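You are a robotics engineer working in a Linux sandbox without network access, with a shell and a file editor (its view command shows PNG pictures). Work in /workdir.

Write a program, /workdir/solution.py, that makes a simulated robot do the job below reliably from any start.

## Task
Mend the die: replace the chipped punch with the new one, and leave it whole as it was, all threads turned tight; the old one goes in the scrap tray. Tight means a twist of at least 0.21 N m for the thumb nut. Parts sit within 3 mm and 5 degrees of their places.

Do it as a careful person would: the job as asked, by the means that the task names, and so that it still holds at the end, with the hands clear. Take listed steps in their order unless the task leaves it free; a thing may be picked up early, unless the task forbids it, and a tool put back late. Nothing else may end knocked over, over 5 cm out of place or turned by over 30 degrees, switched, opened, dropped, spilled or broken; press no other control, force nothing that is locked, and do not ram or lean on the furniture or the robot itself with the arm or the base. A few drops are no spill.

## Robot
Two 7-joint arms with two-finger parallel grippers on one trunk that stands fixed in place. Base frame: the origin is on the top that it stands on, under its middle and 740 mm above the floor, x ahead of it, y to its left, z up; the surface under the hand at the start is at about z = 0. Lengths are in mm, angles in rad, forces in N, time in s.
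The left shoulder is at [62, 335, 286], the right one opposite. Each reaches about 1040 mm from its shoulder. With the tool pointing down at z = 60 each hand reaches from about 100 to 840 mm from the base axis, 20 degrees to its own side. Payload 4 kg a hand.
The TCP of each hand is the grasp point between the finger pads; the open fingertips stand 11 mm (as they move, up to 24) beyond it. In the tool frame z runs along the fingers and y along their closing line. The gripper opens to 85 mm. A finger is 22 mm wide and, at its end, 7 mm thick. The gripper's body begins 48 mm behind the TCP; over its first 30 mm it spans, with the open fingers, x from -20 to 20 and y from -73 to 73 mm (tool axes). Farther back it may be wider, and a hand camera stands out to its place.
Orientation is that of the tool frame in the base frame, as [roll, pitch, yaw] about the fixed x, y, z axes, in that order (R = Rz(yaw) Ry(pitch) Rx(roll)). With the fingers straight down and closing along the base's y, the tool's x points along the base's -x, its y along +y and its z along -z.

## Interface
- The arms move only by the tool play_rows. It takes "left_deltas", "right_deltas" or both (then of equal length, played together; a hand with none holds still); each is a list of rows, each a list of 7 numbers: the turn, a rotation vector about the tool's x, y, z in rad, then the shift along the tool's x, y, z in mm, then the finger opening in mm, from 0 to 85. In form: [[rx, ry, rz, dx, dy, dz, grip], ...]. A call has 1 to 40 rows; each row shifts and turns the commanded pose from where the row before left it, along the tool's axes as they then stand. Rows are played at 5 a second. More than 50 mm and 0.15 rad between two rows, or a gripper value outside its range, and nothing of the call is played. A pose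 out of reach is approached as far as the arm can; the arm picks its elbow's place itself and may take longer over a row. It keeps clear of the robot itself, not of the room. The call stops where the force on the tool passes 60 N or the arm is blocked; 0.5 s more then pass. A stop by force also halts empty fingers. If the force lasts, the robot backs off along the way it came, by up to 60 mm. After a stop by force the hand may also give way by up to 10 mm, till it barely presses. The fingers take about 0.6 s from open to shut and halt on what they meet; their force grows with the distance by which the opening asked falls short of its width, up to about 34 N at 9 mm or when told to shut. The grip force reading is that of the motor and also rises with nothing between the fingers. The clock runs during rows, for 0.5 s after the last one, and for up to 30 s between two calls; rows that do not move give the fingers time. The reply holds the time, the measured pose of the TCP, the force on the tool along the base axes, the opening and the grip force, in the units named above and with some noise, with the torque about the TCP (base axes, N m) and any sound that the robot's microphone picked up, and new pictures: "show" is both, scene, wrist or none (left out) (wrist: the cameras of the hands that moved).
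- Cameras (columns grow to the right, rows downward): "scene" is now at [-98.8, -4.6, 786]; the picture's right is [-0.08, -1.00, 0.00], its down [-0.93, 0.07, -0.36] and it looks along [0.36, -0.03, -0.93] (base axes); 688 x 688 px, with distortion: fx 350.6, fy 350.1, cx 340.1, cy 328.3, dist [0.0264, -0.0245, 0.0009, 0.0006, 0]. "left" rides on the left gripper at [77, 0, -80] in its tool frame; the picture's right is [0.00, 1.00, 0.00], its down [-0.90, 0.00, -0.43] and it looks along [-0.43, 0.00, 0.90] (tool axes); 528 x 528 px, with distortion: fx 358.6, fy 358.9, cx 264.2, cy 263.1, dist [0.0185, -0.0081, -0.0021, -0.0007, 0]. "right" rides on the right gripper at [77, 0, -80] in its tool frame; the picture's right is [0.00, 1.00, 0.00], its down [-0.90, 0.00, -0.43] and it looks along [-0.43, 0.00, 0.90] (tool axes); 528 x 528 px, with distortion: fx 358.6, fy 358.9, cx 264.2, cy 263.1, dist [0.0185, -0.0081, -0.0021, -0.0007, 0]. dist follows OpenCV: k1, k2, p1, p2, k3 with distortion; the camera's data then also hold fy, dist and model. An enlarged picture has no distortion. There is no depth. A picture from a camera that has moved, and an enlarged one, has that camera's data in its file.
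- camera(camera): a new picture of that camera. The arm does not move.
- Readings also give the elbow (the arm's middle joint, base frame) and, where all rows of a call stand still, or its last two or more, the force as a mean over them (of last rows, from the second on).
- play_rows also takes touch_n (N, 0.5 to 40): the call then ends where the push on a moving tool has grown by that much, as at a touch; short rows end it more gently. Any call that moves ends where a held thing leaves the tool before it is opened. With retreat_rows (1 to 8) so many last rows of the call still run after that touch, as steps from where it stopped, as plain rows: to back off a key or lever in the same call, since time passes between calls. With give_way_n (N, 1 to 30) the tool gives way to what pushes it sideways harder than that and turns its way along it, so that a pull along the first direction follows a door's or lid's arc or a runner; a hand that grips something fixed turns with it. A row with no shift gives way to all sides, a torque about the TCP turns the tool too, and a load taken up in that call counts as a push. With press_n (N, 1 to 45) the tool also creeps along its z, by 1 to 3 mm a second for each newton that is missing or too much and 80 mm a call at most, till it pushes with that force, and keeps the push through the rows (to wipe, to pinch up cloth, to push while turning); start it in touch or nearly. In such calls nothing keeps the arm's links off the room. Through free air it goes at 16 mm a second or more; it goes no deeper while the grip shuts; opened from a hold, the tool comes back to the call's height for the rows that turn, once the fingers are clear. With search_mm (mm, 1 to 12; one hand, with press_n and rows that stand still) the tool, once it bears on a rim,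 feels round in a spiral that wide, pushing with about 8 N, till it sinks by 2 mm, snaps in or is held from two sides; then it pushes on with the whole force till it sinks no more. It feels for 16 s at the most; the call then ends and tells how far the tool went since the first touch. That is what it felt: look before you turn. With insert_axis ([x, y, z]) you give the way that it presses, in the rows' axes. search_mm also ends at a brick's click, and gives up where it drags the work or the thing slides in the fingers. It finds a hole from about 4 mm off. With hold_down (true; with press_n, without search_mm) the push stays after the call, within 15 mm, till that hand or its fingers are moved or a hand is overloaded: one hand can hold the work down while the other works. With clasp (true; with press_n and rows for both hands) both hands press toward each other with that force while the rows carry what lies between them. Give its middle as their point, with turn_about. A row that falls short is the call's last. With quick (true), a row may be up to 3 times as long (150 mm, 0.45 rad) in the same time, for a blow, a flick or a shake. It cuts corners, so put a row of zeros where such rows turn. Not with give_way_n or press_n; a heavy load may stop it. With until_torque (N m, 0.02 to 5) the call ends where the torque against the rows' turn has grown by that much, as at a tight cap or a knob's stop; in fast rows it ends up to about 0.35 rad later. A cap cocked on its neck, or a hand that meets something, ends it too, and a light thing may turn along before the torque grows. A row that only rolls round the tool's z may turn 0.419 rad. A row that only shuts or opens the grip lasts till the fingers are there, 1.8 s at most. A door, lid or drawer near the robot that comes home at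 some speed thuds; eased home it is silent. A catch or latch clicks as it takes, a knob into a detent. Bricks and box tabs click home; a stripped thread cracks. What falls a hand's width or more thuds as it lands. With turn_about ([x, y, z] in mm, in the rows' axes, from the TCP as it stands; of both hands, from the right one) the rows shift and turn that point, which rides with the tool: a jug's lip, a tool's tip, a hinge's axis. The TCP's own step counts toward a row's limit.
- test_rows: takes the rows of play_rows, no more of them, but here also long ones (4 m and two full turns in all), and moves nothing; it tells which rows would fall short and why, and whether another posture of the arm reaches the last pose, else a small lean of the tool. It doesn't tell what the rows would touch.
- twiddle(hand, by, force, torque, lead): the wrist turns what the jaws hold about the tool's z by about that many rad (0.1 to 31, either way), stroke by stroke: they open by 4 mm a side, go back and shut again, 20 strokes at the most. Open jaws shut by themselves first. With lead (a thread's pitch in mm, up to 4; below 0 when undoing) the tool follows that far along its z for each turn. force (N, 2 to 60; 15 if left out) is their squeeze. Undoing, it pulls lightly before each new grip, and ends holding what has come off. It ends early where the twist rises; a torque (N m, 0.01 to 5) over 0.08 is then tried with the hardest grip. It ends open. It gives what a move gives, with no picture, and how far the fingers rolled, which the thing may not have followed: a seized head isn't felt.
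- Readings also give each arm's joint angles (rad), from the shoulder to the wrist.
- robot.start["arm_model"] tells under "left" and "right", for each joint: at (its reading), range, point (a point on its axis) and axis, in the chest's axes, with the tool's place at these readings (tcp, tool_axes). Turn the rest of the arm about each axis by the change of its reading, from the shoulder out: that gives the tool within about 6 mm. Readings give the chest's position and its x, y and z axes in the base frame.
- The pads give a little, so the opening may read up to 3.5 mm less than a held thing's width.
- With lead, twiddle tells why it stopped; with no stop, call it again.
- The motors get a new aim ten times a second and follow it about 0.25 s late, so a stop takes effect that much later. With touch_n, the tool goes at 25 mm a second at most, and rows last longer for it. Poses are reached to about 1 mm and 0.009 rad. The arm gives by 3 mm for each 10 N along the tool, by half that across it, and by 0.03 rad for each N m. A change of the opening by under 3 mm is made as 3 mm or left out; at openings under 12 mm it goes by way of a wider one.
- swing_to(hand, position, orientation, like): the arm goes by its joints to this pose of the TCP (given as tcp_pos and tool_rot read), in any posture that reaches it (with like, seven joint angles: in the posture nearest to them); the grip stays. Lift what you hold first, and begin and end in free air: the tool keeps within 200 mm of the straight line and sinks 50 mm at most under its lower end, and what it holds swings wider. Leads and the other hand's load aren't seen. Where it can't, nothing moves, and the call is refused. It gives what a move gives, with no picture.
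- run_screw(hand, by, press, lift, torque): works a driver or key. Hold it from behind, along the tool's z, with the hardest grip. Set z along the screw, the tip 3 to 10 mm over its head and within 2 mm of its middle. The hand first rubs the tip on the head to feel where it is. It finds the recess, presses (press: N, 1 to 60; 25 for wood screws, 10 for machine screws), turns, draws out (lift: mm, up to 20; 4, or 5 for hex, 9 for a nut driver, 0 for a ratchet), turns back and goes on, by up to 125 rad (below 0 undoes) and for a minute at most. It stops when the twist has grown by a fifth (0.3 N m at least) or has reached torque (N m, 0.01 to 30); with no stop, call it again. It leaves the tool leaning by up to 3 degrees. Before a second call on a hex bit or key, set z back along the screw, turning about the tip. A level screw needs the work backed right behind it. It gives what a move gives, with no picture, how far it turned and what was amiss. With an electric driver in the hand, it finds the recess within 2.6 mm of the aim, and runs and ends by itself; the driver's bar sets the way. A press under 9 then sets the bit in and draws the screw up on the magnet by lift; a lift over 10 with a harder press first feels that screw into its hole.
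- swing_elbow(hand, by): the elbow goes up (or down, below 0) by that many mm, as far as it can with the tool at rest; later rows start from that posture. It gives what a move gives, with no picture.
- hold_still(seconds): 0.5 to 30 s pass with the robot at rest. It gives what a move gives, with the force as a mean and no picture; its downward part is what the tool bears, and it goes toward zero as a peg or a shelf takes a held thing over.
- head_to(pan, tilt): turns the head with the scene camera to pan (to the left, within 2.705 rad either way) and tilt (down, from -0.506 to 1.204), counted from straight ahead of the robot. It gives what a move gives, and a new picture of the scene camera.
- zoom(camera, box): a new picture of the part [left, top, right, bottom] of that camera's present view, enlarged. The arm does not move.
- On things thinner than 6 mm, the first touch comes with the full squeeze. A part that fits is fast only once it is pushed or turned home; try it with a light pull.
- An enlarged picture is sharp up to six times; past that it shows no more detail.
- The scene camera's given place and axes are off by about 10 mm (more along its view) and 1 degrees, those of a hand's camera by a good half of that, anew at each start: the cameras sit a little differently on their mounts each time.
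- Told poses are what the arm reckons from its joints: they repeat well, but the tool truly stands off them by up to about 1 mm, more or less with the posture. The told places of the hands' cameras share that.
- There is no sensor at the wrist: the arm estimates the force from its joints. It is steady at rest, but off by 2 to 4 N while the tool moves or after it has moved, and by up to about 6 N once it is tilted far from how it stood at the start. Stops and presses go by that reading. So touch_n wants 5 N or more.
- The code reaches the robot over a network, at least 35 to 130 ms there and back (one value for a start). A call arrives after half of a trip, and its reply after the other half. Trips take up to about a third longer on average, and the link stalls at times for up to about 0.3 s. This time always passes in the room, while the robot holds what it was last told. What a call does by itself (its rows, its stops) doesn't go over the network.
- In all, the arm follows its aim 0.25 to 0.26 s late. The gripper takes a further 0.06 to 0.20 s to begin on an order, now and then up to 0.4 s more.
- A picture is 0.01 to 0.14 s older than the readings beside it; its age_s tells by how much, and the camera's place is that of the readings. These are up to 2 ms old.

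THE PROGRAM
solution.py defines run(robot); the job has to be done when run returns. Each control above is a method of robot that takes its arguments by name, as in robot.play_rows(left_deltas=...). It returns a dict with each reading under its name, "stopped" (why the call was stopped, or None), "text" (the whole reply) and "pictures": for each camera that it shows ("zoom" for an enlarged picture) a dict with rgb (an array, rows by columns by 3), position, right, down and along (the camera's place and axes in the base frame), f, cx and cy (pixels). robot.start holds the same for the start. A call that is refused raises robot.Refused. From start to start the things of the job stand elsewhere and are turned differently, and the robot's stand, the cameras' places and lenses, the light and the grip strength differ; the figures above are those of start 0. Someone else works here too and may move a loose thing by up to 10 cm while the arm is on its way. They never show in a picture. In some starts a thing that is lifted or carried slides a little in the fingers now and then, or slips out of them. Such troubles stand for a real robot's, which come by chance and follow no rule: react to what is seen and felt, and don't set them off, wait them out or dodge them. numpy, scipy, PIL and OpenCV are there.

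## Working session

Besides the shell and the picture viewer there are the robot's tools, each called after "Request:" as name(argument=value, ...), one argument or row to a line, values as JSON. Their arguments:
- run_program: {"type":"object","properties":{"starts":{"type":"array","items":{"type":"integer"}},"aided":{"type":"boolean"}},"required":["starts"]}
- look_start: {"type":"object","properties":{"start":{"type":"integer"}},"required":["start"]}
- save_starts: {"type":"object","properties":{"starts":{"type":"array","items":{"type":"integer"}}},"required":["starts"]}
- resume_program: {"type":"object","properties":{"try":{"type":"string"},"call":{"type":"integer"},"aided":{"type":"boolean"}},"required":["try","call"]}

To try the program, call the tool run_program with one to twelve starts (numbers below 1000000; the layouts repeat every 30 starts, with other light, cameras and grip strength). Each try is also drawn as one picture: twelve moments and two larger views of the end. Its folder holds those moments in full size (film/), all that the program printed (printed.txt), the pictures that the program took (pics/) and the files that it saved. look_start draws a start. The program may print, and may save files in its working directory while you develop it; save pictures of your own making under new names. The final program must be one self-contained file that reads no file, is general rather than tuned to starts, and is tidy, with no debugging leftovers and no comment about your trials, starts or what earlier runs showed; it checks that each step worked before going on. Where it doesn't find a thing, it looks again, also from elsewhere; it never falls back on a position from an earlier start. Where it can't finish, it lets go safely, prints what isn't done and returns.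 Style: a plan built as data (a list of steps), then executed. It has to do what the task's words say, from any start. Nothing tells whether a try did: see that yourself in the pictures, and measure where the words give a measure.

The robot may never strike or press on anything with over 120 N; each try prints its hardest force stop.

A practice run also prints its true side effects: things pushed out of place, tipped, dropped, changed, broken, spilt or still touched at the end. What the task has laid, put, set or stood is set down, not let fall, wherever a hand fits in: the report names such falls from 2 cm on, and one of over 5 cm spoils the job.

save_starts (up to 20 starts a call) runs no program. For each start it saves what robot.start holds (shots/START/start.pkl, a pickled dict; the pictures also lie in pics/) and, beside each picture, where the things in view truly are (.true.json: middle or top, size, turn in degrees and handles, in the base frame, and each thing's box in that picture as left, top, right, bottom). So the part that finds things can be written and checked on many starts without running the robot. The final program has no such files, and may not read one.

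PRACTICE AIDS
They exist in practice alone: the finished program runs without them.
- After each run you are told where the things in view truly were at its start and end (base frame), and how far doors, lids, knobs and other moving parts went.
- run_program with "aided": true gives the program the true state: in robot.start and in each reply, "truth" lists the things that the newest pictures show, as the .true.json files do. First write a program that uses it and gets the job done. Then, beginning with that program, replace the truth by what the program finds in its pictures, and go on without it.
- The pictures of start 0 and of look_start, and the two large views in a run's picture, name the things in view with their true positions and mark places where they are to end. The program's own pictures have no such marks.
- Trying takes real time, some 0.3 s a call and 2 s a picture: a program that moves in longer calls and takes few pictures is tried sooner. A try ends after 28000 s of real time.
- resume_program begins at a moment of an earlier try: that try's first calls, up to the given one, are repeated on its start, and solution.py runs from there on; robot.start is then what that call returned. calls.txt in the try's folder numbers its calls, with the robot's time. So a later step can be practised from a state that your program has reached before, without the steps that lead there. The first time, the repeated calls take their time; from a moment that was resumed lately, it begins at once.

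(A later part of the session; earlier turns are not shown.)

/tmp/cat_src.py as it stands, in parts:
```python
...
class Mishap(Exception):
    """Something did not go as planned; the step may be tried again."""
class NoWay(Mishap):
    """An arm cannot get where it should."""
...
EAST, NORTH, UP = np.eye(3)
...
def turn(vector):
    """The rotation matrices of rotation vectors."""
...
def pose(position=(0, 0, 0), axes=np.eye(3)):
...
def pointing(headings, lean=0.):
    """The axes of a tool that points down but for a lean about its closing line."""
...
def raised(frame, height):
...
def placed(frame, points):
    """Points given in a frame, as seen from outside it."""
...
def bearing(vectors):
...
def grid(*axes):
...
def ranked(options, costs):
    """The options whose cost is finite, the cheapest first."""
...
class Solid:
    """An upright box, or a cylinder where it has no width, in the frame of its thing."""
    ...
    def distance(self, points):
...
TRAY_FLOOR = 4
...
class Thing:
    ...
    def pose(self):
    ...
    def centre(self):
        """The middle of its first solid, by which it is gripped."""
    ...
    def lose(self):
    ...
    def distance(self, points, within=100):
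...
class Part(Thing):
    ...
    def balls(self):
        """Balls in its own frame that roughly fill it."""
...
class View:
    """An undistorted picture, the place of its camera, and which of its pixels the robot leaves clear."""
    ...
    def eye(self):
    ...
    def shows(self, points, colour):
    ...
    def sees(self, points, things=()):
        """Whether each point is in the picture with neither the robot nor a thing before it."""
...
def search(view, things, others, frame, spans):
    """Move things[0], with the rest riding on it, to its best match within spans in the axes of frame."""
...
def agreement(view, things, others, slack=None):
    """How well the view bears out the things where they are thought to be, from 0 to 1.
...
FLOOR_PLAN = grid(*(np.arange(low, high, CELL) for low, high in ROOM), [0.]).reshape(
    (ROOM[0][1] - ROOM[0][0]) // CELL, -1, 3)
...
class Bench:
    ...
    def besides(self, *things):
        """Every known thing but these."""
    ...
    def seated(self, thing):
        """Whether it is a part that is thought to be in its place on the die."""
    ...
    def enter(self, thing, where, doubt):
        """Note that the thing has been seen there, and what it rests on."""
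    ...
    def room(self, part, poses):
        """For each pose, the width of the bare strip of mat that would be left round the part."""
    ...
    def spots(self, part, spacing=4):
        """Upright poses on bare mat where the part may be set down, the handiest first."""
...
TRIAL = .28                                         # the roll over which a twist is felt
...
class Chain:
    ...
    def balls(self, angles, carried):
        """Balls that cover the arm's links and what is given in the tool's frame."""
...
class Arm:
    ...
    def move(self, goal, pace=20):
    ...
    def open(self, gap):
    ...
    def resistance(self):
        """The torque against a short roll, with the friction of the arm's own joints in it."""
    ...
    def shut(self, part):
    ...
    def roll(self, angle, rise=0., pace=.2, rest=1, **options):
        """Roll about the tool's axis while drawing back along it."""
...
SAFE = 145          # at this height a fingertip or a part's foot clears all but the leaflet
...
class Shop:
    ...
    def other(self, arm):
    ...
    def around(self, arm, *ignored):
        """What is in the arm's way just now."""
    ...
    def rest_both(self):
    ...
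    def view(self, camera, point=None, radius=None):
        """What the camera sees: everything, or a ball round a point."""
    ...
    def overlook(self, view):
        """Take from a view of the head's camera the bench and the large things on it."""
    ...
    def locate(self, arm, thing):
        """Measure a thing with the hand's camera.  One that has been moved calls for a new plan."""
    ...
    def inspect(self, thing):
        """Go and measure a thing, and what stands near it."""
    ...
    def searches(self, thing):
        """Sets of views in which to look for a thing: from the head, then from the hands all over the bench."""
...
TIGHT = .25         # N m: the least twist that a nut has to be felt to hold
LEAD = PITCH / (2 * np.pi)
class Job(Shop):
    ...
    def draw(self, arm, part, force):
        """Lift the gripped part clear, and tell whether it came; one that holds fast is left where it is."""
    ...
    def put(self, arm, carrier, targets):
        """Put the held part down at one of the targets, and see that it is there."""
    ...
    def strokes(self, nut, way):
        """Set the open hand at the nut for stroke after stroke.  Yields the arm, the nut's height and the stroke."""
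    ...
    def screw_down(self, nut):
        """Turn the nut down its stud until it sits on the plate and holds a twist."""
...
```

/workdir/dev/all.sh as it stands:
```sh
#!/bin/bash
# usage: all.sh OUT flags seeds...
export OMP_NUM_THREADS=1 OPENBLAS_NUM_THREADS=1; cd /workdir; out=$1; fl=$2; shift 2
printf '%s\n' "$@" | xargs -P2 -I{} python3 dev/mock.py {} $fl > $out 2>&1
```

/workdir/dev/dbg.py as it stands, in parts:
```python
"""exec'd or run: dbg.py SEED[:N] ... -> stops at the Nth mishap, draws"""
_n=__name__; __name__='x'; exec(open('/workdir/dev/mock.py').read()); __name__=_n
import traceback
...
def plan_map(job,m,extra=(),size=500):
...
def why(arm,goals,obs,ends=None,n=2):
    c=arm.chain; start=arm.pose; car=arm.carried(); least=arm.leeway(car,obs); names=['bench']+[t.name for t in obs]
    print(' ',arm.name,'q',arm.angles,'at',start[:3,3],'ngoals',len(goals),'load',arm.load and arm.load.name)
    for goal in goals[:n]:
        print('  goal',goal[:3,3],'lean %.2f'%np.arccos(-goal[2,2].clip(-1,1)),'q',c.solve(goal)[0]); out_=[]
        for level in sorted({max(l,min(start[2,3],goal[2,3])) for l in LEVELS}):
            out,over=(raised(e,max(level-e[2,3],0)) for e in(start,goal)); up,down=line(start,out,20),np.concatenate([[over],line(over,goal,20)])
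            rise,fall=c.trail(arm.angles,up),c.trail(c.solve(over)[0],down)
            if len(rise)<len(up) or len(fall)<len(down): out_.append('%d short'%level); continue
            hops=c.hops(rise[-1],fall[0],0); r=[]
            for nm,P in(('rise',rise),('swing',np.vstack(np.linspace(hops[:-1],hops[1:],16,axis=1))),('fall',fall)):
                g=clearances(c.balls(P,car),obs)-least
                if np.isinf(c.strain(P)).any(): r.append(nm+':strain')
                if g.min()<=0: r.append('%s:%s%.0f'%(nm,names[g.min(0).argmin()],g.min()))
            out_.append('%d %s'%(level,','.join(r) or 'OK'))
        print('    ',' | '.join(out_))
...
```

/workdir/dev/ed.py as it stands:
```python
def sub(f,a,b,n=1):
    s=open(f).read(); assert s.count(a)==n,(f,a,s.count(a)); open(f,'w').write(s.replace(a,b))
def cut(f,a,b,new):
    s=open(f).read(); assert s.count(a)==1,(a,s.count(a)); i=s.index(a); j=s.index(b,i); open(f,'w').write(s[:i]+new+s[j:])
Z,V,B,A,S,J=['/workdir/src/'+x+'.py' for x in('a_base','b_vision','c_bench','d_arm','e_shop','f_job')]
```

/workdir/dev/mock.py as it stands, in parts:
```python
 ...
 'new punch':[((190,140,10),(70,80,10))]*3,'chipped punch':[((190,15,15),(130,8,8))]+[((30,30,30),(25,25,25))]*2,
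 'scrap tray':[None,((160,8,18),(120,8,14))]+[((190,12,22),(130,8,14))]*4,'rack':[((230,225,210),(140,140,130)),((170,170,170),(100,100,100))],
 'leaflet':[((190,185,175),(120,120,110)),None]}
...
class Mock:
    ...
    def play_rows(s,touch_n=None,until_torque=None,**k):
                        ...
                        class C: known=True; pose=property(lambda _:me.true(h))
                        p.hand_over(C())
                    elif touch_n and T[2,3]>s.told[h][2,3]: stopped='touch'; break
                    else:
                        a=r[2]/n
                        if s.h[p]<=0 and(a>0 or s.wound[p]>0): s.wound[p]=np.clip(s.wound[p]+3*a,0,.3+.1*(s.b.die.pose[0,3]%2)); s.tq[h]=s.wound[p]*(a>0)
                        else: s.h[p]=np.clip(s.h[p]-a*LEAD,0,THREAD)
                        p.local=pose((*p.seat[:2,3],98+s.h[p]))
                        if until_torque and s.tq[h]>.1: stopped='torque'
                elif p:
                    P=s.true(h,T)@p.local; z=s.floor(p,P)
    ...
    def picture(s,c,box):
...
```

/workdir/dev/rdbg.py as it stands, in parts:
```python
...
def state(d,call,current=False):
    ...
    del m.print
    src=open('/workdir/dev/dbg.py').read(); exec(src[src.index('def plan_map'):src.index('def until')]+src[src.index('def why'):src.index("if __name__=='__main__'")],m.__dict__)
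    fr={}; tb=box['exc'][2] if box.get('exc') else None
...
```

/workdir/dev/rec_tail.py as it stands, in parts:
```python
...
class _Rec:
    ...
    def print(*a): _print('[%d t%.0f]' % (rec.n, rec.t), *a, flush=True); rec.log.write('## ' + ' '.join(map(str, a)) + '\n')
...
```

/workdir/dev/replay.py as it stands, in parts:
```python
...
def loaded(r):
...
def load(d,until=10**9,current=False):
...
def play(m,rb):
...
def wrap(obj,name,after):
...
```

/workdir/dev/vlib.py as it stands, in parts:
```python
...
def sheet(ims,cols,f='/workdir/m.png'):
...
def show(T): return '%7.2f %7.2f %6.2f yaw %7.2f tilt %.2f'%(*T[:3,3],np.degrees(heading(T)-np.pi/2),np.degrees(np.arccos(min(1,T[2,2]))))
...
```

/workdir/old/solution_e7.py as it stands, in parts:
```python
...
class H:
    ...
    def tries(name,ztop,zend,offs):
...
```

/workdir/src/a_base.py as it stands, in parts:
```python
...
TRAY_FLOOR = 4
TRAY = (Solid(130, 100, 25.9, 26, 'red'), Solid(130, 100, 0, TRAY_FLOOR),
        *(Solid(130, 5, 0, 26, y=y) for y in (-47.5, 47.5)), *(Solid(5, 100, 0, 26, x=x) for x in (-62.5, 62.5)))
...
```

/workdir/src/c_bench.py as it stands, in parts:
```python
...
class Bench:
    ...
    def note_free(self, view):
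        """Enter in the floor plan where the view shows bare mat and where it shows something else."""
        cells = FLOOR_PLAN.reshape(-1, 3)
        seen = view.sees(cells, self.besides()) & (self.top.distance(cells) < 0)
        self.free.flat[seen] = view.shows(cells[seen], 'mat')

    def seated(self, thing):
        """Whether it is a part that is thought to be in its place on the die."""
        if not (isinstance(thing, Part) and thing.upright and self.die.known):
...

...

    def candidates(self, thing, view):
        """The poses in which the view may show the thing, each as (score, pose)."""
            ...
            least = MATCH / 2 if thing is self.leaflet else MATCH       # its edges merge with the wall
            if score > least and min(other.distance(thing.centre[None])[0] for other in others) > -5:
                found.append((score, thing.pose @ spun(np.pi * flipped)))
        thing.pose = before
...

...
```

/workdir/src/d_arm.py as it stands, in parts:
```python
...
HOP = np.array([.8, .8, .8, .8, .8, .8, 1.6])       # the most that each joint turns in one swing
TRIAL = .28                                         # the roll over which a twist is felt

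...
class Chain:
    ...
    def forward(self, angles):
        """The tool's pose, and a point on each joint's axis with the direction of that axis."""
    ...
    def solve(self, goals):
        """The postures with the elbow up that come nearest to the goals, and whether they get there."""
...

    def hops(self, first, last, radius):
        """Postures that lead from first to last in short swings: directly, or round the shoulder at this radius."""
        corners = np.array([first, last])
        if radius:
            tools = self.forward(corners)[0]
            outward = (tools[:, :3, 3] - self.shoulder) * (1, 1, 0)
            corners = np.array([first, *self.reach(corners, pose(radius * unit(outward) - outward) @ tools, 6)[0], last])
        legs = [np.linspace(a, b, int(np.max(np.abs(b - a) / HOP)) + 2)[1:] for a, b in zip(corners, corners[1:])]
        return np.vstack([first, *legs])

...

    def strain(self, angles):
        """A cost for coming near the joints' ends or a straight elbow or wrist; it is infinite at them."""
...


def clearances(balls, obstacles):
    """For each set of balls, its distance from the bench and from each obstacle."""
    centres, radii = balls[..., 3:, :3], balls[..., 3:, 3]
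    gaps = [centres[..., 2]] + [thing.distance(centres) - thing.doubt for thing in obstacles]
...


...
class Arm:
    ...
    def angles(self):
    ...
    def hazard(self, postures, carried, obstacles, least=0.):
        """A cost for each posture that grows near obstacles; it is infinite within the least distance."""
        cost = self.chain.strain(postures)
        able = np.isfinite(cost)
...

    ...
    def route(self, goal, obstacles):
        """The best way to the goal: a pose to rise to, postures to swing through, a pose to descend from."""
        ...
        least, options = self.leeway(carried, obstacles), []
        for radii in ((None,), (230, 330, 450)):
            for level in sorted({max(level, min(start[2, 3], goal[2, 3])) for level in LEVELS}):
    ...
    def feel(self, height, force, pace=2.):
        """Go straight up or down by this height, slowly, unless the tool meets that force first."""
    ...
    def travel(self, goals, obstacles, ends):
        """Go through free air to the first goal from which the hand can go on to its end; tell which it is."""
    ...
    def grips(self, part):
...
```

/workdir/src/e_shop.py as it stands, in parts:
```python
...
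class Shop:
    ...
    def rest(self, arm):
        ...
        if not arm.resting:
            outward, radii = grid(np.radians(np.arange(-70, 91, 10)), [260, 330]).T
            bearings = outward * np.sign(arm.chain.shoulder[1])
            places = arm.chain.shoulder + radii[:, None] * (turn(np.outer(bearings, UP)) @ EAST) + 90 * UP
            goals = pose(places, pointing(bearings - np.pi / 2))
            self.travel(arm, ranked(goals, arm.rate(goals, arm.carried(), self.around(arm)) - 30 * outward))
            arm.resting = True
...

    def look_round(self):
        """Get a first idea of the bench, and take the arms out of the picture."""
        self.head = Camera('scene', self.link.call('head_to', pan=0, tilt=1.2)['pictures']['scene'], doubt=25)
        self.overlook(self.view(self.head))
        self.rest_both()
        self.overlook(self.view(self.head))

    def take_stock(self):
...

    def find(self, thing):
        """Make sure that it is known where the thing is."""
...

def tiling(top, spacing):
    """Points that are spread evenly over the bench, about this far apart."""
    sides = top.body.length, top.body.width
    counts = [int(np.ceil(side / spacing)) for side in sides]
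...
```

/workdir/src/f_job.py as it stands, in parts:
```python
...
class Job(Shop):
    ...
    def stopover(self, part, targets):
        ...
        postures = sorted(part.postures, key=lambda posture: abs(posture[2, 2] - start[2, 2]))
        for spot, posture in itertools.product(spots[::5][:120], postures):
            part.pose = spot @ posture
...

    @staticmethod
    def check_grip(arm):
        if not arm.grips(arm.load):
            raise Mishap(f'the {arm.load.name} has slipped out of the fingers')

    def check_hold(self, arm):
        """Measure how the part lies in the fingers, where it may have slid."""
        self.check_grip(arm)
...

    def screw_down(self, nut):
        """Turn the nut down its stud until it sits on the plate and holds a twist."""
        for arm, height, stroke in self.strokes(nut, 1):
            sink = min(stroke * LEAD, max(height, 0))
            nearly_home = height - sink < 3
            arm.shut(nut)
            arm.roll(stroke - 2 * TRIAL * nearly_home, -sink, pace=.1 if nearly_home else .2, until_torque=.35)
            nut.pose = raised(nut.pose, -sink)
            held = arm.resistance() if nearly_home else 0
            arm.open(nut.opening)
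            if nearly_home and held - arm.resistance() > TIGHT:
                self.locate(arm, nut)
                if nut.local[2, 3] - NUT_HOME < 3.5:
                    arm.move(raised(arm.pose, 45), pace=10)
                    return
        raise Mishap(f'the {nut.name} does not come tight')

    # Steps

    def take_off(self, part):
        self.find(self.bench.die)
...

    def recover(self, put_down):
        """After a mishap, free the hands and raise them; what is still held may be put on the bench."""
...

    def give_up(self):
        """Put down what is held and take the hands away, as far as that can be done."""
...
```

```bash
cd /workdir && cat > /tmp/rf.py <<'EOF'
exec(open('/workdir/dev/rdbg.py').read())
d,call=sys.argv[1],int(sys.argv[2])
m,job,rb,fr=state(d,call); b=job.bench; print(list(fr))
if 'locate' in fr:
    f=fr['locate']; t=f['thing']; print('before',m.show(f['before']),'doubt',f['doubt'],'| now',m.show(t.pose)); v=f['view']
    ims=[m.draw(v,[t],b.besides(t))]; t.pose=f['before']; ims.append(m.draw(v,[t],b.besides(t)))
    print([ (x['name'],x.get('centre',x.get('top'))) for x in rb.truth if x['name'][-3:]==t.name[-3:]])
else:
    f=fr['look_below']; print(m.show(f['target']),b.room(f['part'],f['target'][None]))
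    im=m.plan_map(job,None,[f['target']],size=1300); c=(int(650-f['target'][1,3]),int(850-f['target'][0,3])); ims=[cv2.resize(im[c[1]-200:c[1]+200,c[0]-200:c[0]+200],(528,528))]
    v=m.View(loaded(rb.R[rb.n][2])['pictures']['zoom'],f['arm'].camera,np.vstack([a.balls() for a in job.arms])); f['part'].pose=f['target']; ims.append(m.draw(v,[f['part']],[]))
m.sheet(ims,2,'/tmp/%s.png'%d)
EOF
export OMP_NUM_THREADS=1; (python3 /tmp/rf.py 014_start2 444; python3 /tmp/rf.py 014_start1 294) > /tmp/o1 2>&1 & python3 /tmp/rf.py 014_start23 841; wait; cat /tmp/o1; python3 -c "
import cv2,numpy as np
cv2.imwrite('m.png',cv2.resize(np.vstack([cv2.imread('/tmp/014_start%d.png'%s) for s in (2,23,1)]),None,fx=.8,fy=.8))"
```

```text
halt 841   the second nut has moved
['perform', 'put_on', 'bring', 'take', 'straddle', 'locate']
before   -0.35 -160.87   0.00 yaw -120.49 tilt 0.00 doubt 1 | now   -2.14  -96.42   0.00 yaw -180.00 tilt 0.00
[('thumb nut', [97.0, -201.0, 105.0]), ('thumb nut', [-2.0, -97.0, 8.0])]
halt 444   the scrap tray has moved
['perform', 'scrap', 'bring', 'put', 'look_below', 'locate']
before  134.71  131.54   0.00 yaw  -80.02 tilt 0.00 doubt 1 | now  127.94  150.70  -0.00 yaw  -80.12 tilt 0.00
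[('scrap tray', [127.0, 150.0, 4.0]), ('scrap tray', [127.0, 150.0, 13.0])]
halt 294   there is no room for the backing plate after all
['perform', 'take_off', 'bring', 'put', 'look_below']
 160.00  -20.00   0.00 yaw  -14.11 tilt 0.00 [-22.]
```

View /workdir/m.png

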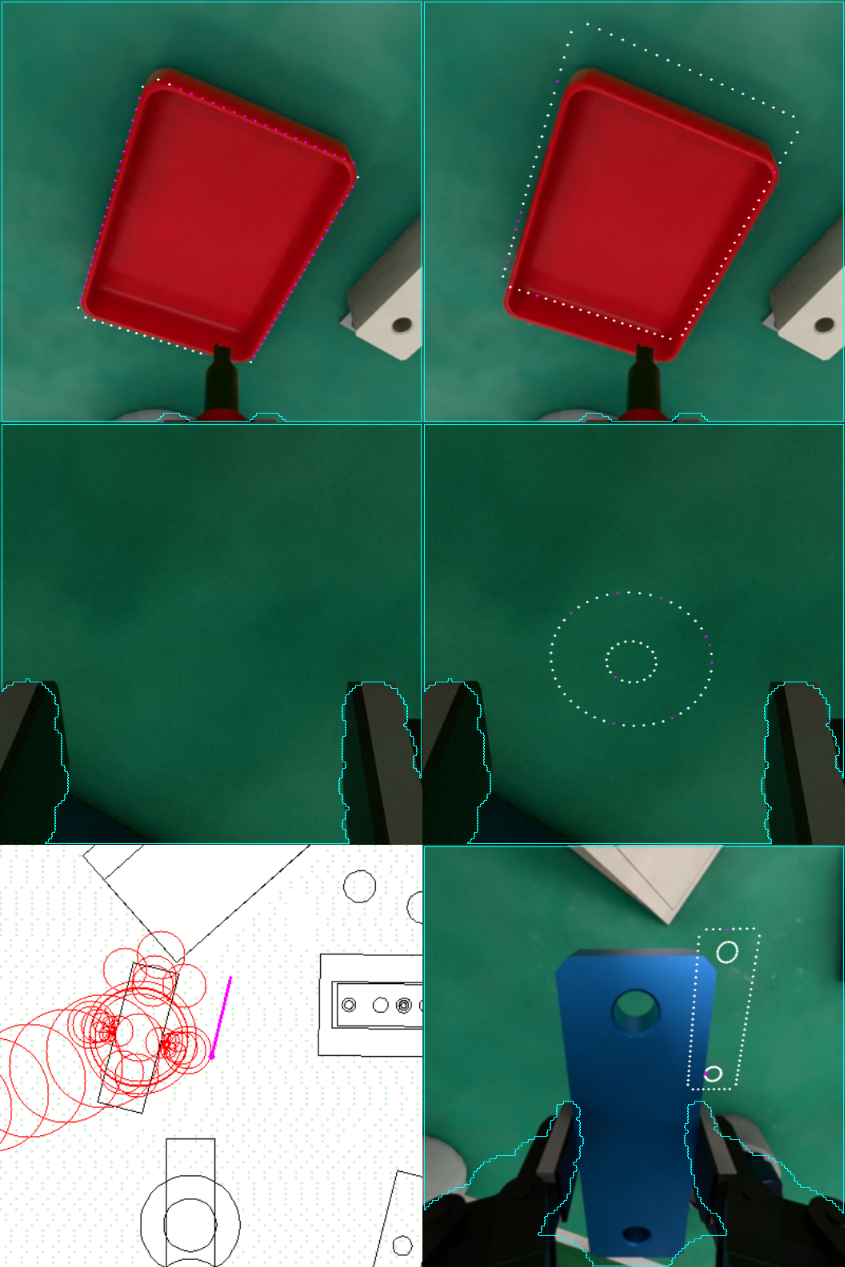

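```bash
cd /workdir && cat > /tmp/rt.py <<'EOF'
exec(open('/workdir/dev/replay.py').read())
ims=[]
for d,u in (('014_start2',420),('014_start23',420)):
  m,rb=load('/workdir/runs/'+d,until=u)
  def a2(r,b,thing,view):
    if thing in(b.tray,b.rack):
        dist=np.linalg.norm(view.eye-thing.centre); print(rb.n,'confirm',thing.name,r,thing.pose[:2,3],'dist %.0f'%dist,'elev %.0f'%np.degrees(np.arcsin(view.eye[2]/dist)),'agr %.2f'%m.agreement(view,[thing],b.besides(thing)))
        if thing is b.tray and len(ims)<6: ims.append(cv2.resize(m.draw(view,[thing],b.besides(thing)),(500,500)))
  wrap(m.Bench,'confirm',a2)
  def a3(r,b,thing,where,doubt):
    if thing in(b.tray,b.rack): print(rb.n,'enter',thing.name,m.show(where),doubt)
  wrap(m.Bench,'enter',a3); m.print=lambda *a:None
  play(m,rb)
m.sheet(ims,3)
EOF
OMP_NUM_THREADS=1 timeout 500 python3 /tmp/rt.py
```

```text
2 enter scrap tray  130.56  144.25  -0.00 yaw  -78.04 tilt 0.00 25
2 enter rack   25.53  103.35  -0.00 yaw  -88.63 tilt 0.00 25
11 enter scrap tray  130.38  144.30   0.00 yaw  -78.03 tilt 0.00 25
11 enter rack   25.62  102.82   0.00 yaw  -88.95 tilt 0.00 25
28 confirm scrap tray True [133.84 132.94] dist 457 elev 50 agr 0.59
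36 enter rack   16.08  103.73  -0.00 yaw  -88.84 tilt 0.00 10
55 confirm scrap tray True [134.71 131.54] dist 431 elev 46 agr 0.63
2 enter scrap tray  203.26   79.10   0.00 yaw  -53.04 tilt 0.00 25
2 enter rack   12.04   92.60   0.00 yaw  -89.83 tilt 0.00 25
11 enter scrap tray  203.32   79.04   0.00 yaw  -53.09 tilt 0.00 25
11 enter rack   12.06   92.70   0.00 yaw  -89.67 tilt 0.00 25
28 confirm scrap tray True [211.43  94.35] dist 423 elev 40 agr 0.93
28 confirm scrap tray True [212.71  96.67] dist 417 elev 53 agr 0.88
57 confirm rack False [12.06 92.7 ] dist 269 elev nan agr 0.06/tmp/rt.py:7: RuntimeWarning: invalid value encountered in arcsin
  dist=np.linalg.norm(view.eye-thing.centre); print(rb.n,'confirm',thing.name,r,thing.pose[:2,3],'dist %.0f'%dist,'elev %.0f'%np.degrees(np.arcsin(view.eye[2]/dist)),'agr %.2f'%m.agreement(view,[thing],b.besides(thing)))
```

View /workdir/m.png

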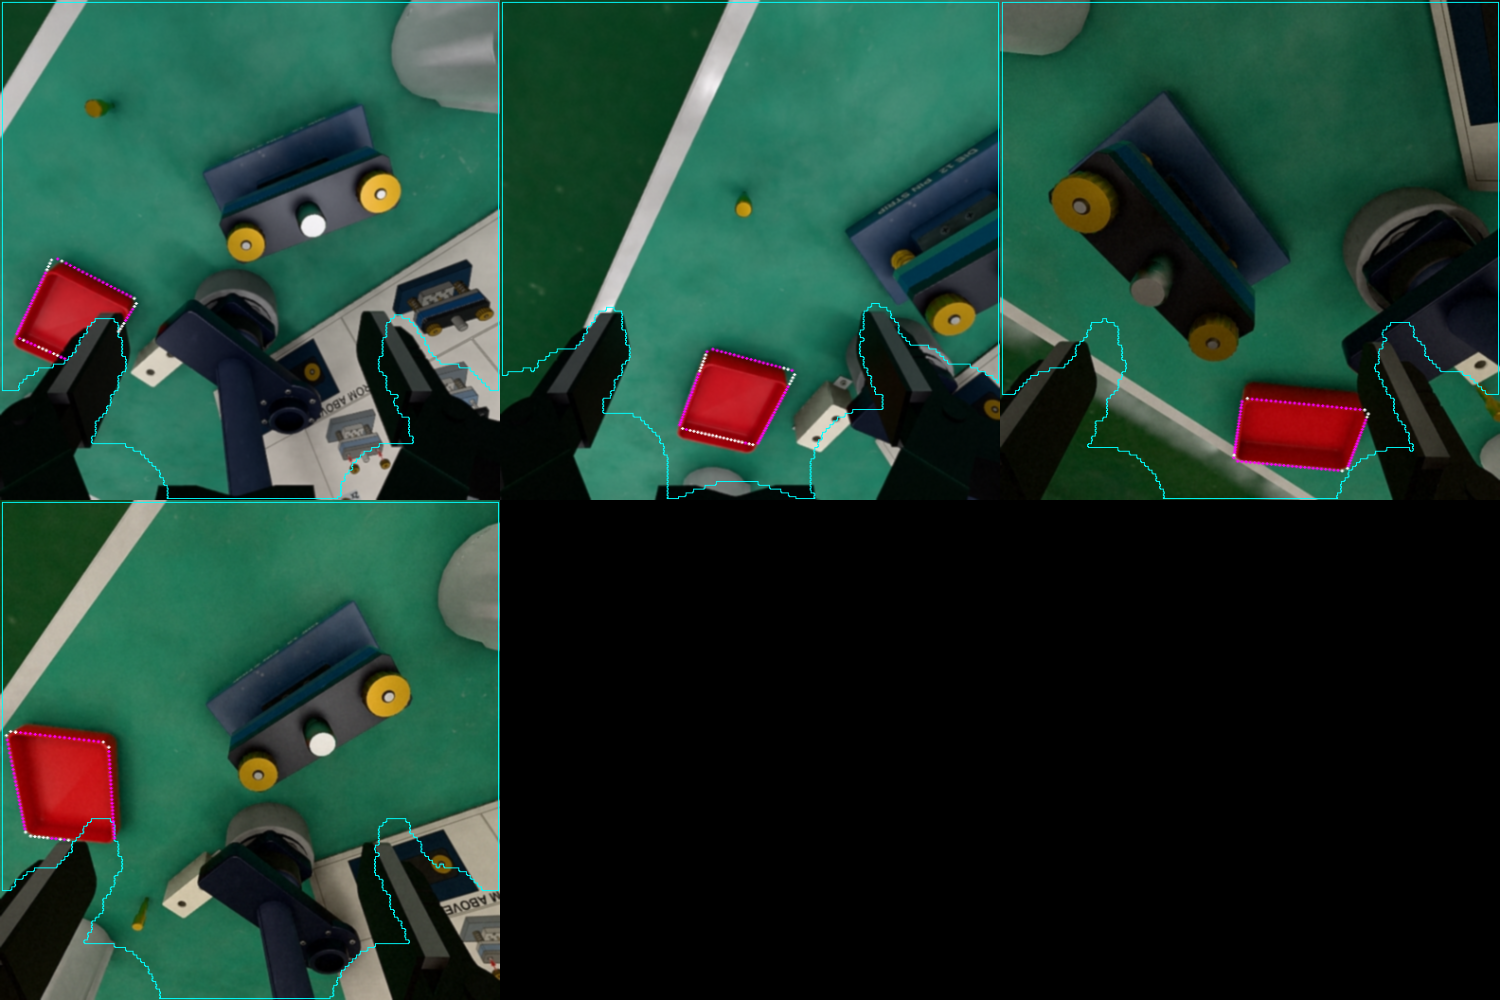

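```bash
cd /workdir && python3 - <<'EOF'
exec(open('dev/ed.py').read())
sub(Z,"TRAY = (Solid(130, 100, 25.9, 26, 'red'), Solid(130, 100, 0, TRAY_FLOOR),","TRAY = (Solid(130, 100, 25.9, 26, 'red'), Solid(130, 100, 2.4, 2.5, 'red'), Solid(130, 100, 0, TRAY_FLOOR),")
sub('dev/mock.py',"'scrap tray':[None,","'scrap tray':[None,None,")
# bench
cut(B,"        cells = FLOOR_PLAN.reshape(-1, 3)\n","    def seated",'''        cells = FLOOR_PLAN.reshape(-1, 3)
        seen = (view.sees(cells, self.besides()) & (self.top.distance(cells) < 0)).reshape(self.free.shape)
        well_seen = cv2.erode(seen.astype(np.uint8), np.ones((5, 5))) > 0
        self.free = self.free & ~well_seen | seen & view.shows(FLOOR_PLAN, 'mat')

''')
sub(B,"""            if score > least and min(other.distance(thing.centre[None])[0] for other in others) > -5:
""","""            if score > least and (self.seated(thing) or not self.clashes(thing, others)):
""")
sub(B,"    def candidates(self, thing, view):",'''    @staticmethod
    def clashes(thing, others):
        """Whether the thing would have to cut into another to be there."""
        points = placed(thing.pose, thing.balls()[:, :3]) if isinstance(thing, Part) else thing.centre[None]
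        return any(other.distance(points).min() < -4 for other in others)

    def candidates(self, thing, view):''')
# arm
sub(A,"TRIAL = .28 ","MARGINS = np.array([.1, .03, .1, .03, .1, .03, .15])  # what each joint keeps from its ends\nTRIAL = .28 ")
cut(A,"    def hops(self","        legs = ",'''    def hops(self, first, last, radius):
        """Postures that lead from first to last in short swings: directly, or round the shoulder at this radius."""
        corners = np.array([first, last])
        if radius:
            between = self.solve(self.aloft(bearing(self.forward(corners)[1][:, 5] - self.shoulder), radius))[0]
            between[:, 6] = corners[:, 6]
            corners = np.array([first, *between, last])
''')
sub(A,"    def hops(self",'''    def aloft(self, bearings, radius):
        """Poses of a tool that points down, high over the bench at these bearings from the shoulder."""
        places = self.shoulder + radius * (turn(np.outer(bearings, UP)) @ EAST) + 100 * UP
        return pose(places, pointing(bearings - np.pi / 2))

    def hops(self''')
cut(A,"    def strain(self","\n\ndef clearances",'''    def slack(self, angles):
        """How far each joint is from its ends, and the elbow and the wrist from being straight, beyond a margin."""
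        spare = np.minimum(angles - self.limits[:, 0], self.limits[:, 1] - angles)
        return np.concatenate([spare - MARGINS, angles[..., [3, 5]] - .3], -1)

    def strain(self, angles, start):
        """A cost for having little slack; it is infinite with none, unless there was no more at the start."""
        slack = self.slack(angles)
        cost = 100 * np.maximum(.22 - slack[..., :7], 0).sum(-1) + 60 * np.maximum(.5 - slack[..., 7:].min(-1), 0)
        return np.where((slack > np.minimum(self.slack(start) - .05, 0)).all(-1), cost, np.inf)
''')
sub(A,"cost = self.chain.strain(postures)","cost = self.chain.strain(postures, self.angles)")
sub(A,"((None,), (230, 330, 450))","((None,), (170, 250, 340, 450))")
sub('dev/dbg.py',"c.strain(P)","c.strain(P,arm.angles)")
# shop
cut(S,"            outward, radii = grid","            self.travel(arm, ranked(goals, arm.rate",'''            outward, radii = grid(np.radians(np.arange(-70, 91, 10)), [260, 330]).T
            goals = arm.chain.aloft(outward * np.sign(arm.chain.shoulder[1]), radii[:, None])
''')
sub(S,'''        self.overlook(self.view(self.head))
        self.rest_both()
        self.overlook(self.view(self.head))
''','''        self.overlook(self.view(self.head))
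        self.survey()
''')
sub(S,"    def look_round(self):",'''    def survey(self):
        """Take the arms out of the picture and look over the whole bench."""
        self.rest_both()
        self.overlook(self.view(self.head))

    def look_round(self):''')
sub(S,'"""Get a first idea of the bench, and take the arms out of the picture."""','"""Get a first idea of the bench."""')
cut(S,"    def find(self, thing):","\n\ndef tiling",'''    def verify(self, thing):
        """Whether a close look shows the thing where it is thought to be, or leads to it; if not, forget it."""
        for _ in range(3):
            try:
                self.inspect(thing)
                return True
            except Mishap:
                if not thing.known:
                    break
        thing.lose()
        return False

    def find(self, thing):
        """Make sure that it is known where the thing is."""
        tried = []
        for views in self.searches(thing) if not thing.known else ():
            found = [(*each, view.doubt) for view in views for each in self.bench.candidates(thing, view)]
            for _, where, doubt in sorted(found, key=lambda each: -each[0]):
                if all(np.abs((where - other)[:3, 2:] * (30, 1)).max() > doubt + 5 for other in tried):
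                    tried.append(where)
                    self.bench.enter(thing, where, doubt)
                    if self.verify(thing):
                        return
        if not thing.known:
            raise Mishap(f'the {thing.name} is nowhere to be seen')
''')
# job
sub(J,"itertools.product(spots[::5][:120], postures)","itertools.product(spots[7 * self.tries.total()::5][:120], postures)")
cut(J,"    def recover(self","    def give_up",'''    def set_aside(self, arm):
        """Put what the hand holds on the bench, upright if that can be done."""
        part = arm.load
        for posture in part.postures:
            try:
                return self.put(arm, None, self.bench.spots(part) @ posture)
            except NoWay:
                continue
        raise NoWay(f'there is no place for the {part.name}')

    def recover(self, put_down):
        """After a mishap, free the hands and raise them; what is still held may be put on the bench."""
        for arm in self.arms:
            if arm.load and not arm.grips(arm.load):
                arm.load.lose()
                arm.load = None
            if not arm.load and arm.grip != arm.opening:
                arm.open(arm.opening)
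            if arm.pose[2, 3] < SAFE + 25:
                arm.feel(SAFE + 30 - arm.pose[2, 3], 20, pace=5)
            if arm.load and put_down:
                self.set_aside(arm)

    def start_afresh(self, things):
        """Empty the hands, look at the bench anew and doubt what is known of these things."""
        self.recover(put_down=True)
        for thing in things:
            if thing.carrier is None:
                thing.lose()
        if self.head:
            self.survey()

    def perform(self, action, things):
        """Do one step, trying again after each mishap.  Tells whether it is done."""
        self.tries.clear()
        last = None
        for attempt in range(12):
            try:
                if attempt % 4 == 3:
                    self.start_afresh(things)
                elif attempt:
                    self.recover(put_down=isinstance(last, NoWay))
                action(self, *things)
                return True
            except Mishap as mishap:
                print(f'  {mishap}')
                last = mishap
        return False

''')
EOF
cat > /tmp/r14b.py <<'EOF'
exec(open('/workdir/dev/rdbg.py').read())
m,job,rb,fr=state('014_start14',470); b=job.bench
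f=fr['get_over']; arm=f['arm']
src=open('/workdir/src/d_arm.py').read(); old=(m.Chain,m.Arm); exec(src,m.__dict__); arm.__class__=m.Arm; arm.chain.__class__=m.Chain
for g in [*f['above'],*f['behind']]:
    t=time.time()
    try: r=arm.route(g,job.around(arm)); print('ok',r[0][2,3],len(r[1]),time.time()-t)
    except m.NoWay: print('no',time.time()-t)
EOF
export OMP_NUM_THREADS=1; python3 /tmp/r14b.py & python3 - <<'EOF'
exec(open('/workdir/dev/replay.py').read())
for d,u in (('014_start2',56),('014_start19',46)):
  m,rb=load('/workdir/runs/'+d,until=u,current=True)
  def a2(r,b,thing,view):
    if thing is b.tray: print(rb.n,'confirm',thing.name,r,thing.pose[:2,3],'agr %.2f'%m.agreement(view,[thing],b.besides(thing)))
  wrap(m.Bench,'confirm',a2)
  def a3(r,b,thing,where,doubt):
    if thing in(b.tray,b.new_punch): print(rb.n,'enter',thing.name,m.show(where),doubt)
  wrap(m.Bench,'enter',a3); m.print=lambda *a:None
  play(m,rb)
EOF
wait
```

```text
halt 477   the left arm finds no way there
ok 210.0 5 0.4272890090942383
no 0.3344745635986328
ok 210.0 5 0.42165303230285645
ok 44.8 5 0.31849193572998047
2 enter scrap tray  130.42  144.67   0.00 yaw  -78.49 tilt 0.00 25
11 enter scrap tray  130.45  144.63   0.00 yaw  -78.34 tilt 0.00 25
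28 confirm scrap tray True [130.73 150.02] agr 0.66
48 enter new punch  235.32  -82.30   0.00 yaw    0.00 tilt 0.00 10
55 confirm scrap tray True [131.16 150.86] agr 0.69
2 enter scrap tray  249.26 -391.74  -0.00 yaw   31.22 tilt 0.00 25
10 enter scrap tray  249.07 -391.57   0.00 yaw   31.02 tilt 0.00 25
27 confirm scrap tray True [ 249.25 -381.42] agr 0.75
27 confirm scrap tray True [ 251.87 -383.09] agr 0.82
45 enter new punch  399.07 -434.43   0.00 yaw   -0.00 tilt 0.00 10
```

```bash
cd /workdir && (export OMP_NUM_THREADS=1 OPENBLAS_NUM_THREADS=1; nohup dev/all.sh /tmp/all3.txt -t3 $(seq 0 29) >/dev/null 2>&1 &); cat > solution.py <<'EOF'
import numpy as np
from scipy.spatial.transform import Rotation
def run(robot):
    r = robot.start
    h = min(('left', 'right'), key=lambda h: r[h + '_tcp_pos'][2]); S = dict(r)
    def play(rows, **k):
        x = robot.play_rows(**{h + '_deltas': rows}, **k); S.update(x); return x
    def go(p, g):
        R = Rotation.from_euler('xyz', S[h + '_tool_rot']).as_matrix(); d = R.T @ (np.array(p) - S[h + '_tcp_pos']); n = int(np.linalg.norm(d) / 10) + 1
        play([[0, 0, 0, *(d / n), g]] * n + [[0, 0, 0, 0, 0, 0, g]])
    def steps(a, n, g):
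        return [play([[0, 0, a, 0, 0, 0, g]] + [[0, 0, 0, 0, 0, 0, g]] * 2)[h + '_ft_torque'][2] for _ in range(n)]
    def yaw():
        return [t['yaw'] for t in robot.camera(camera=h)['truth'] if 'nut' in t['name']]
    nuts = [t['centre'] for t in robot.camera(camera=h)['truth'] if 'nut' in t['name']]
    nuts.sort(key=lambda c: np.hypot(c[0] - S[h + '_tcp_pos'][0], c[1] - S[h + '_tcp_pos'][1]))
    if len(nuts) < 2: nuts.append([207, -151, 105])
    for c in nuts:
        go([c[0] + .5, c[1] + 1, 170], 43); go([c[0] + .5, c[1] + 1, 124], 43)
        print('free', steps(-.015, 8, 43), yaw())
        play([[0, 0, 0, 0, 0, 0, 0]] * 4)
        for _ in range(3): print('held', steps(-.015, 10, 0), yaw())
        play([[0, 0, 0, 0, 0, 0, 43]] * 3); go([c[0], c[1], 170], 43)
EOF
```

```text
(no output)
```

Request:
resume_program(
  try="014_start1",
  call=779,
  aided=true,
)

```text
start 1: the program ran to its end; ended at 1358 s after 95 calls; force stops 0; side effects: none; picture: runs/015_start1/film.png
truly, at the start (base frame, mm): die base middle [207.0, -202.0, 57.0], turned -90.0 degrees; punch plate middle [207.0, -202.0, 65.0], turned -90.0 degrees; punch middle [284.0, -321.0, 22.0], turned -177.0 degrees; backing plate middle [207.0, -202.0, 79.0], turned -90.0 degrees; shank plate middle [207.0, -202.0, 106.0], turned -90.0 degrees; thumb nut middle [207.0, -150.0, 105.0], turned -90.0 degrees; thumb nut middle [206.0, -254.0, 105.0], turned -90.0 degrees; scrap tray top [344.0, -570.0, 4.0], turned -32.0 degrees; scrap tray middle [344.0, -570.0, 13.0], turned -32.0 degrees; leaflet middle [448.0, -91.0, 133.0], turned -49.0 degrees
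truly, at the end (base frame, mm): die base middle [207.0, -203.0, 57.0], turned -90.0 degrees; die spring middle [207.0, -255.0, 40.0], turned -90.0 degrees; punch plate middle [207.0, -203.0, 65.0], turned -90.0 degrees; backing plate middle [207.0, -202.0, 79.0], turned -90.0 degrees; shank plate middle [207.0, -203.0, 106.0], turned -90.0 degrees; thumb nut middle [207.0, -151.0, 105.0], turned -6.0 degrees; thumb nut middle [207.0, -255.0, 105.0], turned -9.0 degrees; chipped punch middle [348.0, -575.0, 26.0], turned 148.0 degrees; scrap tray top [344.0, -570.0, 4.0], turned -32.0 degrees; leaflet middle [448.0, -91.0, 133.0], turned -49.0 degrees
free [0.14, 0.08, 0.1, 0.12, -0.01, 0.1, 0.08, 0.17] [-17.0, -18.0]
held [0.06, -0.02, -0.07, -0.12, -0.05, -0.12, -0.13, -0.21, 0.07, 0.06] [-17.0, -17.0]
held [0.15, 0.2, 0.31, 0.38, 0.08, -0.07, -0.26, -0.15, -0.27, -0.33] [-17.0, -17.0]
held [-0.44, -0.42, -0.35, -0.25, -0.23, -0.22, -0.07, 0.0, -0.03, -0.04] [-17.0, -10.0]
free [0.04, 0.13, 0.23, -0.06, 0.05, 0.09, 0.1, 0.03] [-17.0, -10.0]
held [-0.06, -0.31, -0.19, -0.22, -0.14, -0.06, -0.2, -0.06, -0.1, -0.19] [-17.0, -10.0]
held [-0.17, -0.21, -0.29, -0.36, -0.2, -0.53, -0.46, -0.45, -0.34, -0.34] [-14.0, -10.0]
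held [-0.38, -0.45, -0.2, -0.35, -0.09, -0.51, -0.55, 0.07, -0.05, 0.12] [-6.0, -9.0]
```

```bash
cd /workdir && python3 - <<'EOF'
import numpy as np,re
for s in (1,2,4,23):
    L=[l for l in open(f'/workdir/runs/014_start{s}/log.txt')]; out=[]; T=[]; stop=''
    for l in L:
        if l.startswith('##'): out.append('|') if 'screw the' in l else None; continue
        if 'roll<resistance' in l:
            T.append(float(re.search(r'tz (\S+)',l)[1]))
            if len(T)==8: out.append('%.2f%s'%(np.mean(T[1:4])-np.mean(T[5:8]),stop)); T=[]; stop=''
        elif 'roll<screw_down' in l and 'torque grew' in l: stop+='*'
    print(s,' '.join(out))
EOF
```

```text
1 | | | -0.03 0.23* 0.59* | 0.08* 0.13* 0.44*
2 | | | 0.01 -0.16 0.08 -0.04 -0.06 -0.00 0.03 0.11 0.06 0.03 0.42 | 0.08 0.03 0.25* 0.18* 0.27*
4 | | | -0.09 0.46* | -0.02 0.34*
23 | | | 0.08 0.02 0.04 -0.01 0.08* 0.45* | 0.02 0.06 0.45*
```

```bash
cd /workdir && python3 - <<'EOF'
exec(open('dev/ed.py').read())
cut(J,"    def screw_down(self","    # Steps",'''    def screw_down(self, nut):
        """Turn the nut down its stud until it sits on the plate and holds a twist, twice running."""
        tight = False
        for arm, height, stroke in self.strokes(nut, 1):
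            nearly_home = height - stroke * LEAD < 3
            angle = min(stroke - 2 * TRIAL * nearly_home, 2 * TRIAL if tight else np.inf)
            sink = min(angle * LEAD, max(height, 0))
            arm.shut(nut)
            arm.roll(angle, -sink, pace=.1 if nearly_home else .2, until_torque=2.5 * TIGHT)
            nut.pose = raised(nut.pose, -sink)
            held = arm.resistance() if nearly_home else 0
            arm.open(nut.opening)
            was_tight, tight = tight, nearly_home and held - arm.resistance() > TIGHT
            if was_tight and tight and height < 3.5:
                arm.move(raised(arm.pose, 45), pace=10)
                self.locate(arm, nut)
                return
        raise Mishap(f'the {nut.name} does not come tight')

''')
sub('dev/mock.py',"if until_torque and s.tq[h]>.1: stopped='torque'","if until_torque and s.tq[h]>until_torque: stopped='torque'")
EOF
sleep 420; cut -c1-600 /tmp/all3.txt | sed "s/{'zoom.*play': [0-9]*[^}]*}//; s/([0-9]*, 'slide[^)]*), //g"
```

```text
0 BAD ['shank plate', 'new punch'] t 2390 real 466  [(72, 'moved scrap tray [-26.76 -32.22]'), (427, 'slip out shank plate')] ['the right arm was stopped: the held thing left', 'the shank plate is nowhere to be seen', 'the shank plate is nowhere to be seen', 'the shank plate is nowhere to be seen', 'the shank plate is nowhere to be seen']
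1 BAD ['shank plate', 'first nut'] t 3408 real 524  [(28, 'moved new punch [ -3.93 -31.63]'), (669, 'slip out shank plate'), (669, 'MISPLACED shank plate')] ['the left arm was stopped: the held thing left', 'the shank plate is nowhere to be seen', 'the shank plate is nowhere to be seen', 'the shank plate is nowhere to be seen', 'the shank plate is nowhere to be seen']
2 ok [] t 1153 real 69  [(34, 'moved die [61.23 35.06]')] []
3 ok [] t 1143 real 76  [(28, 'moved die [-42.47 -44.76]'), (218, 'slip out first nut'), (946, 'slide second nut')] ['the left arm was stopped: the held thing left']
5 ok [] t 1188 real 81  [(33, 'moved die [29.86 15.75]'), (596, 'slip out backing plate'), (930, 'slide second nut')] ['the right arm was stopped: the held thing left']
6 BAD ['new punch', 'first nut'] t 2686 real 318  [(32, 'moved die [57.29 37.44]'), (392, 'slip out first nut'), (392, 'MISPLACED first nut')] ['the right arm was stopped: the held thing left', 'the second nut is nowhere to be seen', 'the second nut is nowhere to be seen', 'the second nut is nowhere to be seen', 'the second nut is nowhere to be seen']
7 ok [] t 1189 real 75  [(28, 'moved die [ 44.29 -16.88]'), (442, 'slip out shank plate'), (685, 'slide shank plate')] ['the left arm was stopped: the held thing left']
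8 ok [] t 1328 real 84  [(39, 'moved new punch [-46.19  -3.11]'), (618, 'blocked new punch'), (1077, 'slip out first nut')] ['the new punch does not go down', 'the right arm was stopped: the held thing left']
4 BAD ['shank plate', 'backing plate'] t 642 real 806  [(73, 'moved new punch [-24.19  20.57]'), (552, 'slip out chipped punch'), (552, 'lies chipped punch')] ['the left arm was stopped: the held thing left', 'no hold brings the chipped punch there', 'no hold brings the chipped punch there', 'no hold brings the chipped punch there', 'no hold brings the chipped punch there']
10 ok [] t 1135 real 73  [(63, 'moved new punch [-44.36  40.14]'), (472, 'slip out backing plate'), (699, 'slide first nut')] ['the left arm was stopped: the held thing left']
11 ok [] t 1219 real 76  [(71, 'moved scrap tray [ -0.3  -29.98]'), (733, 'slide second nut')] []
12 ok [] t 1146 real 76  [(39, 'moved new punch [54.84 27.28]'), (501, 'slip out backing plate')] ['the left arm was stopped: the held thing left']
13 ok [] t 1206 real 76  [(31, 'moved die [ -5.47 -27.56]'), (483, 'slip out backing plate'), (646, 'slide backing plate')] ['the left arm was stopped: the held thing left']
9 BAD ['first nut', 'second nut'] t 763 real 816  [(28, 'moved die [-39.26  31.25]'), (229, 'slip out first nut'), (478, 'slide backing plate')] ['the left arm was stopped: the held thing left', 'no hold brings the first nut there', 'no hold brings the first nut there', 'no hold brings the first nut there', 'no hold brings the first nut there']
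14 BAD ['shank plate', 'backing plate'] t 4407 real 387  [(76, 'moved new punch [69.38 58.73]'), (573, 'slip out backing plate')] ['the left arm was stopped: the held thing left', 'the backing plate is nowhere to be seen', 'the backing plate is nowhere to be seen', 'the backing plate is nowhere to be seen', 'the backing plate is nowhere to be seen']
15 ok [] t 1175 real 78  [(28, 'moved new punch [ -5.95 -41.9 ]'), (634, 'slip out backing plate'), (747, 'slide first nut')] ['the left arm was stopped: the held thing left']
16 BAD ['shank plate', 'first nut'] t 1957 real 395  [(59, 'moved new punch [-66.53  48.14]'), (422, 'slip out shank plate'), (1390, 'touch die')] ['the left arm was stopped: the held thing left', 'the shank plate is nowhere to be seen', 'the shank plate is nowhere to be seen', 'no hold brings the shank plate there', 'no hold brings the shank plate there']
18 BAD ['new punch', 'first nut'] t 988 real 136  [(37, 'moved die [12.86 22.85]'), (403, 'slip out first nut'), (501, 'HIT left leaflet -11'), (541, 'HIT left leaflet -2'), (541, 'HIT left leaflet -5'), (541, 'HIT left leaflet -8'), (541, 'HIT left leaflet -10')] ['the left arm was stopped: the held thing left', 'the second nut is nowhere to be seen', 'the second nut is nowhere to be seen', 'the right arm finds no way there', 'the right arm finds no way there']
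17 BAD ['second nut'] t 1348 real 891  [(406, 'slip out second nut'), (553, 'moved scrap tray [36.21 61.43]'), (968, 'slide shank plate')] ['the left arm was stopped: the held thing left', 'the second nut is nowhere to be seen', 'no hold brings the second nut there', 'no hold brings the second nut there', 'no hold brings the second nut there']
20 BAD ['shank plate', 'backing plate'] t 950 real 86  [(28, 'moved new punch [-42.16   4.12]'), (471, 'slip out backing plate'), (471, 'MISPLACED backing plate')] ['the left arm was stopped: the held thing left', 'the views from the right hand do not agree', 'the views from the right hand do not agree', 'the views from the right hand do not agree', 'the views from the right hand do not agree']
21 ok [] t 1231 real 71  [(32, 'moved die [53.54  9.05]'), (981, 'slip out second nut')] ['the left arm was stopped: the held thing left']
22 ok [] t 1282 real 90  [(488, 'slip out shank plate'), (609, 'moved scrap tray [-21.35 -24.17]'), (740, 'slide shank plate')] ['the left arm was stopped: the held thing left', 'the scrap tray has moved']
23 ok [] t 1249 real 82  [(33, 'moved die [34.46  3.84]'), (431, 'slip out second nut'), (1022, 'slide second nut')] ['the left arm was stopped: the held thing left']
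19 BAD ['shank plate', 'backing plate'] t 632 real 803  [(67, 'moved new punch [ 60.9  -66.77]'), (594, 'slip out chipped punch'), (594, 'lies chipped punch')] ['the left arm was stopped: the held thing left', 'no hold brings the chipped punch there', 'no hold brings the chipped punch there', 'no hold brings the chipped punch there', 'no hold brings the chipped punch there']
24 ok [] t 1185 real 92  [(29, 'moved new punch [ 40.53 -24.49]'), (544, 'slip out chipped punch'), (544, 'lies chipped punch')] ['the right arm was stopped: the held thing left']
25 ok [] t 1263 real 80  [(31, 'moved die [-41.19  24.11]'), (512, 'slip out backing plate')] ['the left arm was stopped: the held thing left']
27 ok [] t 1341 real 87  [(64, 'moved new punch [-40.04 -14.12]'), (274, 'slip out first nut'), (746, 'slide shank plate')] ['the left arm was stopped: the held thing left']
28 BAD ['shank plate', 'new punch'] t 970 real 111  [(28, 'moved die [28.54 55.14]'), (430, 'slip out shank plate'), (430, 'MISPLACED shank plate')] ['the die is not where it was', 'the left arm was stopped: the held thing left', 'the views from the right hand do not agree', 'the views from the right hand do not agree', 'the views from the right hand do not agree']
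```

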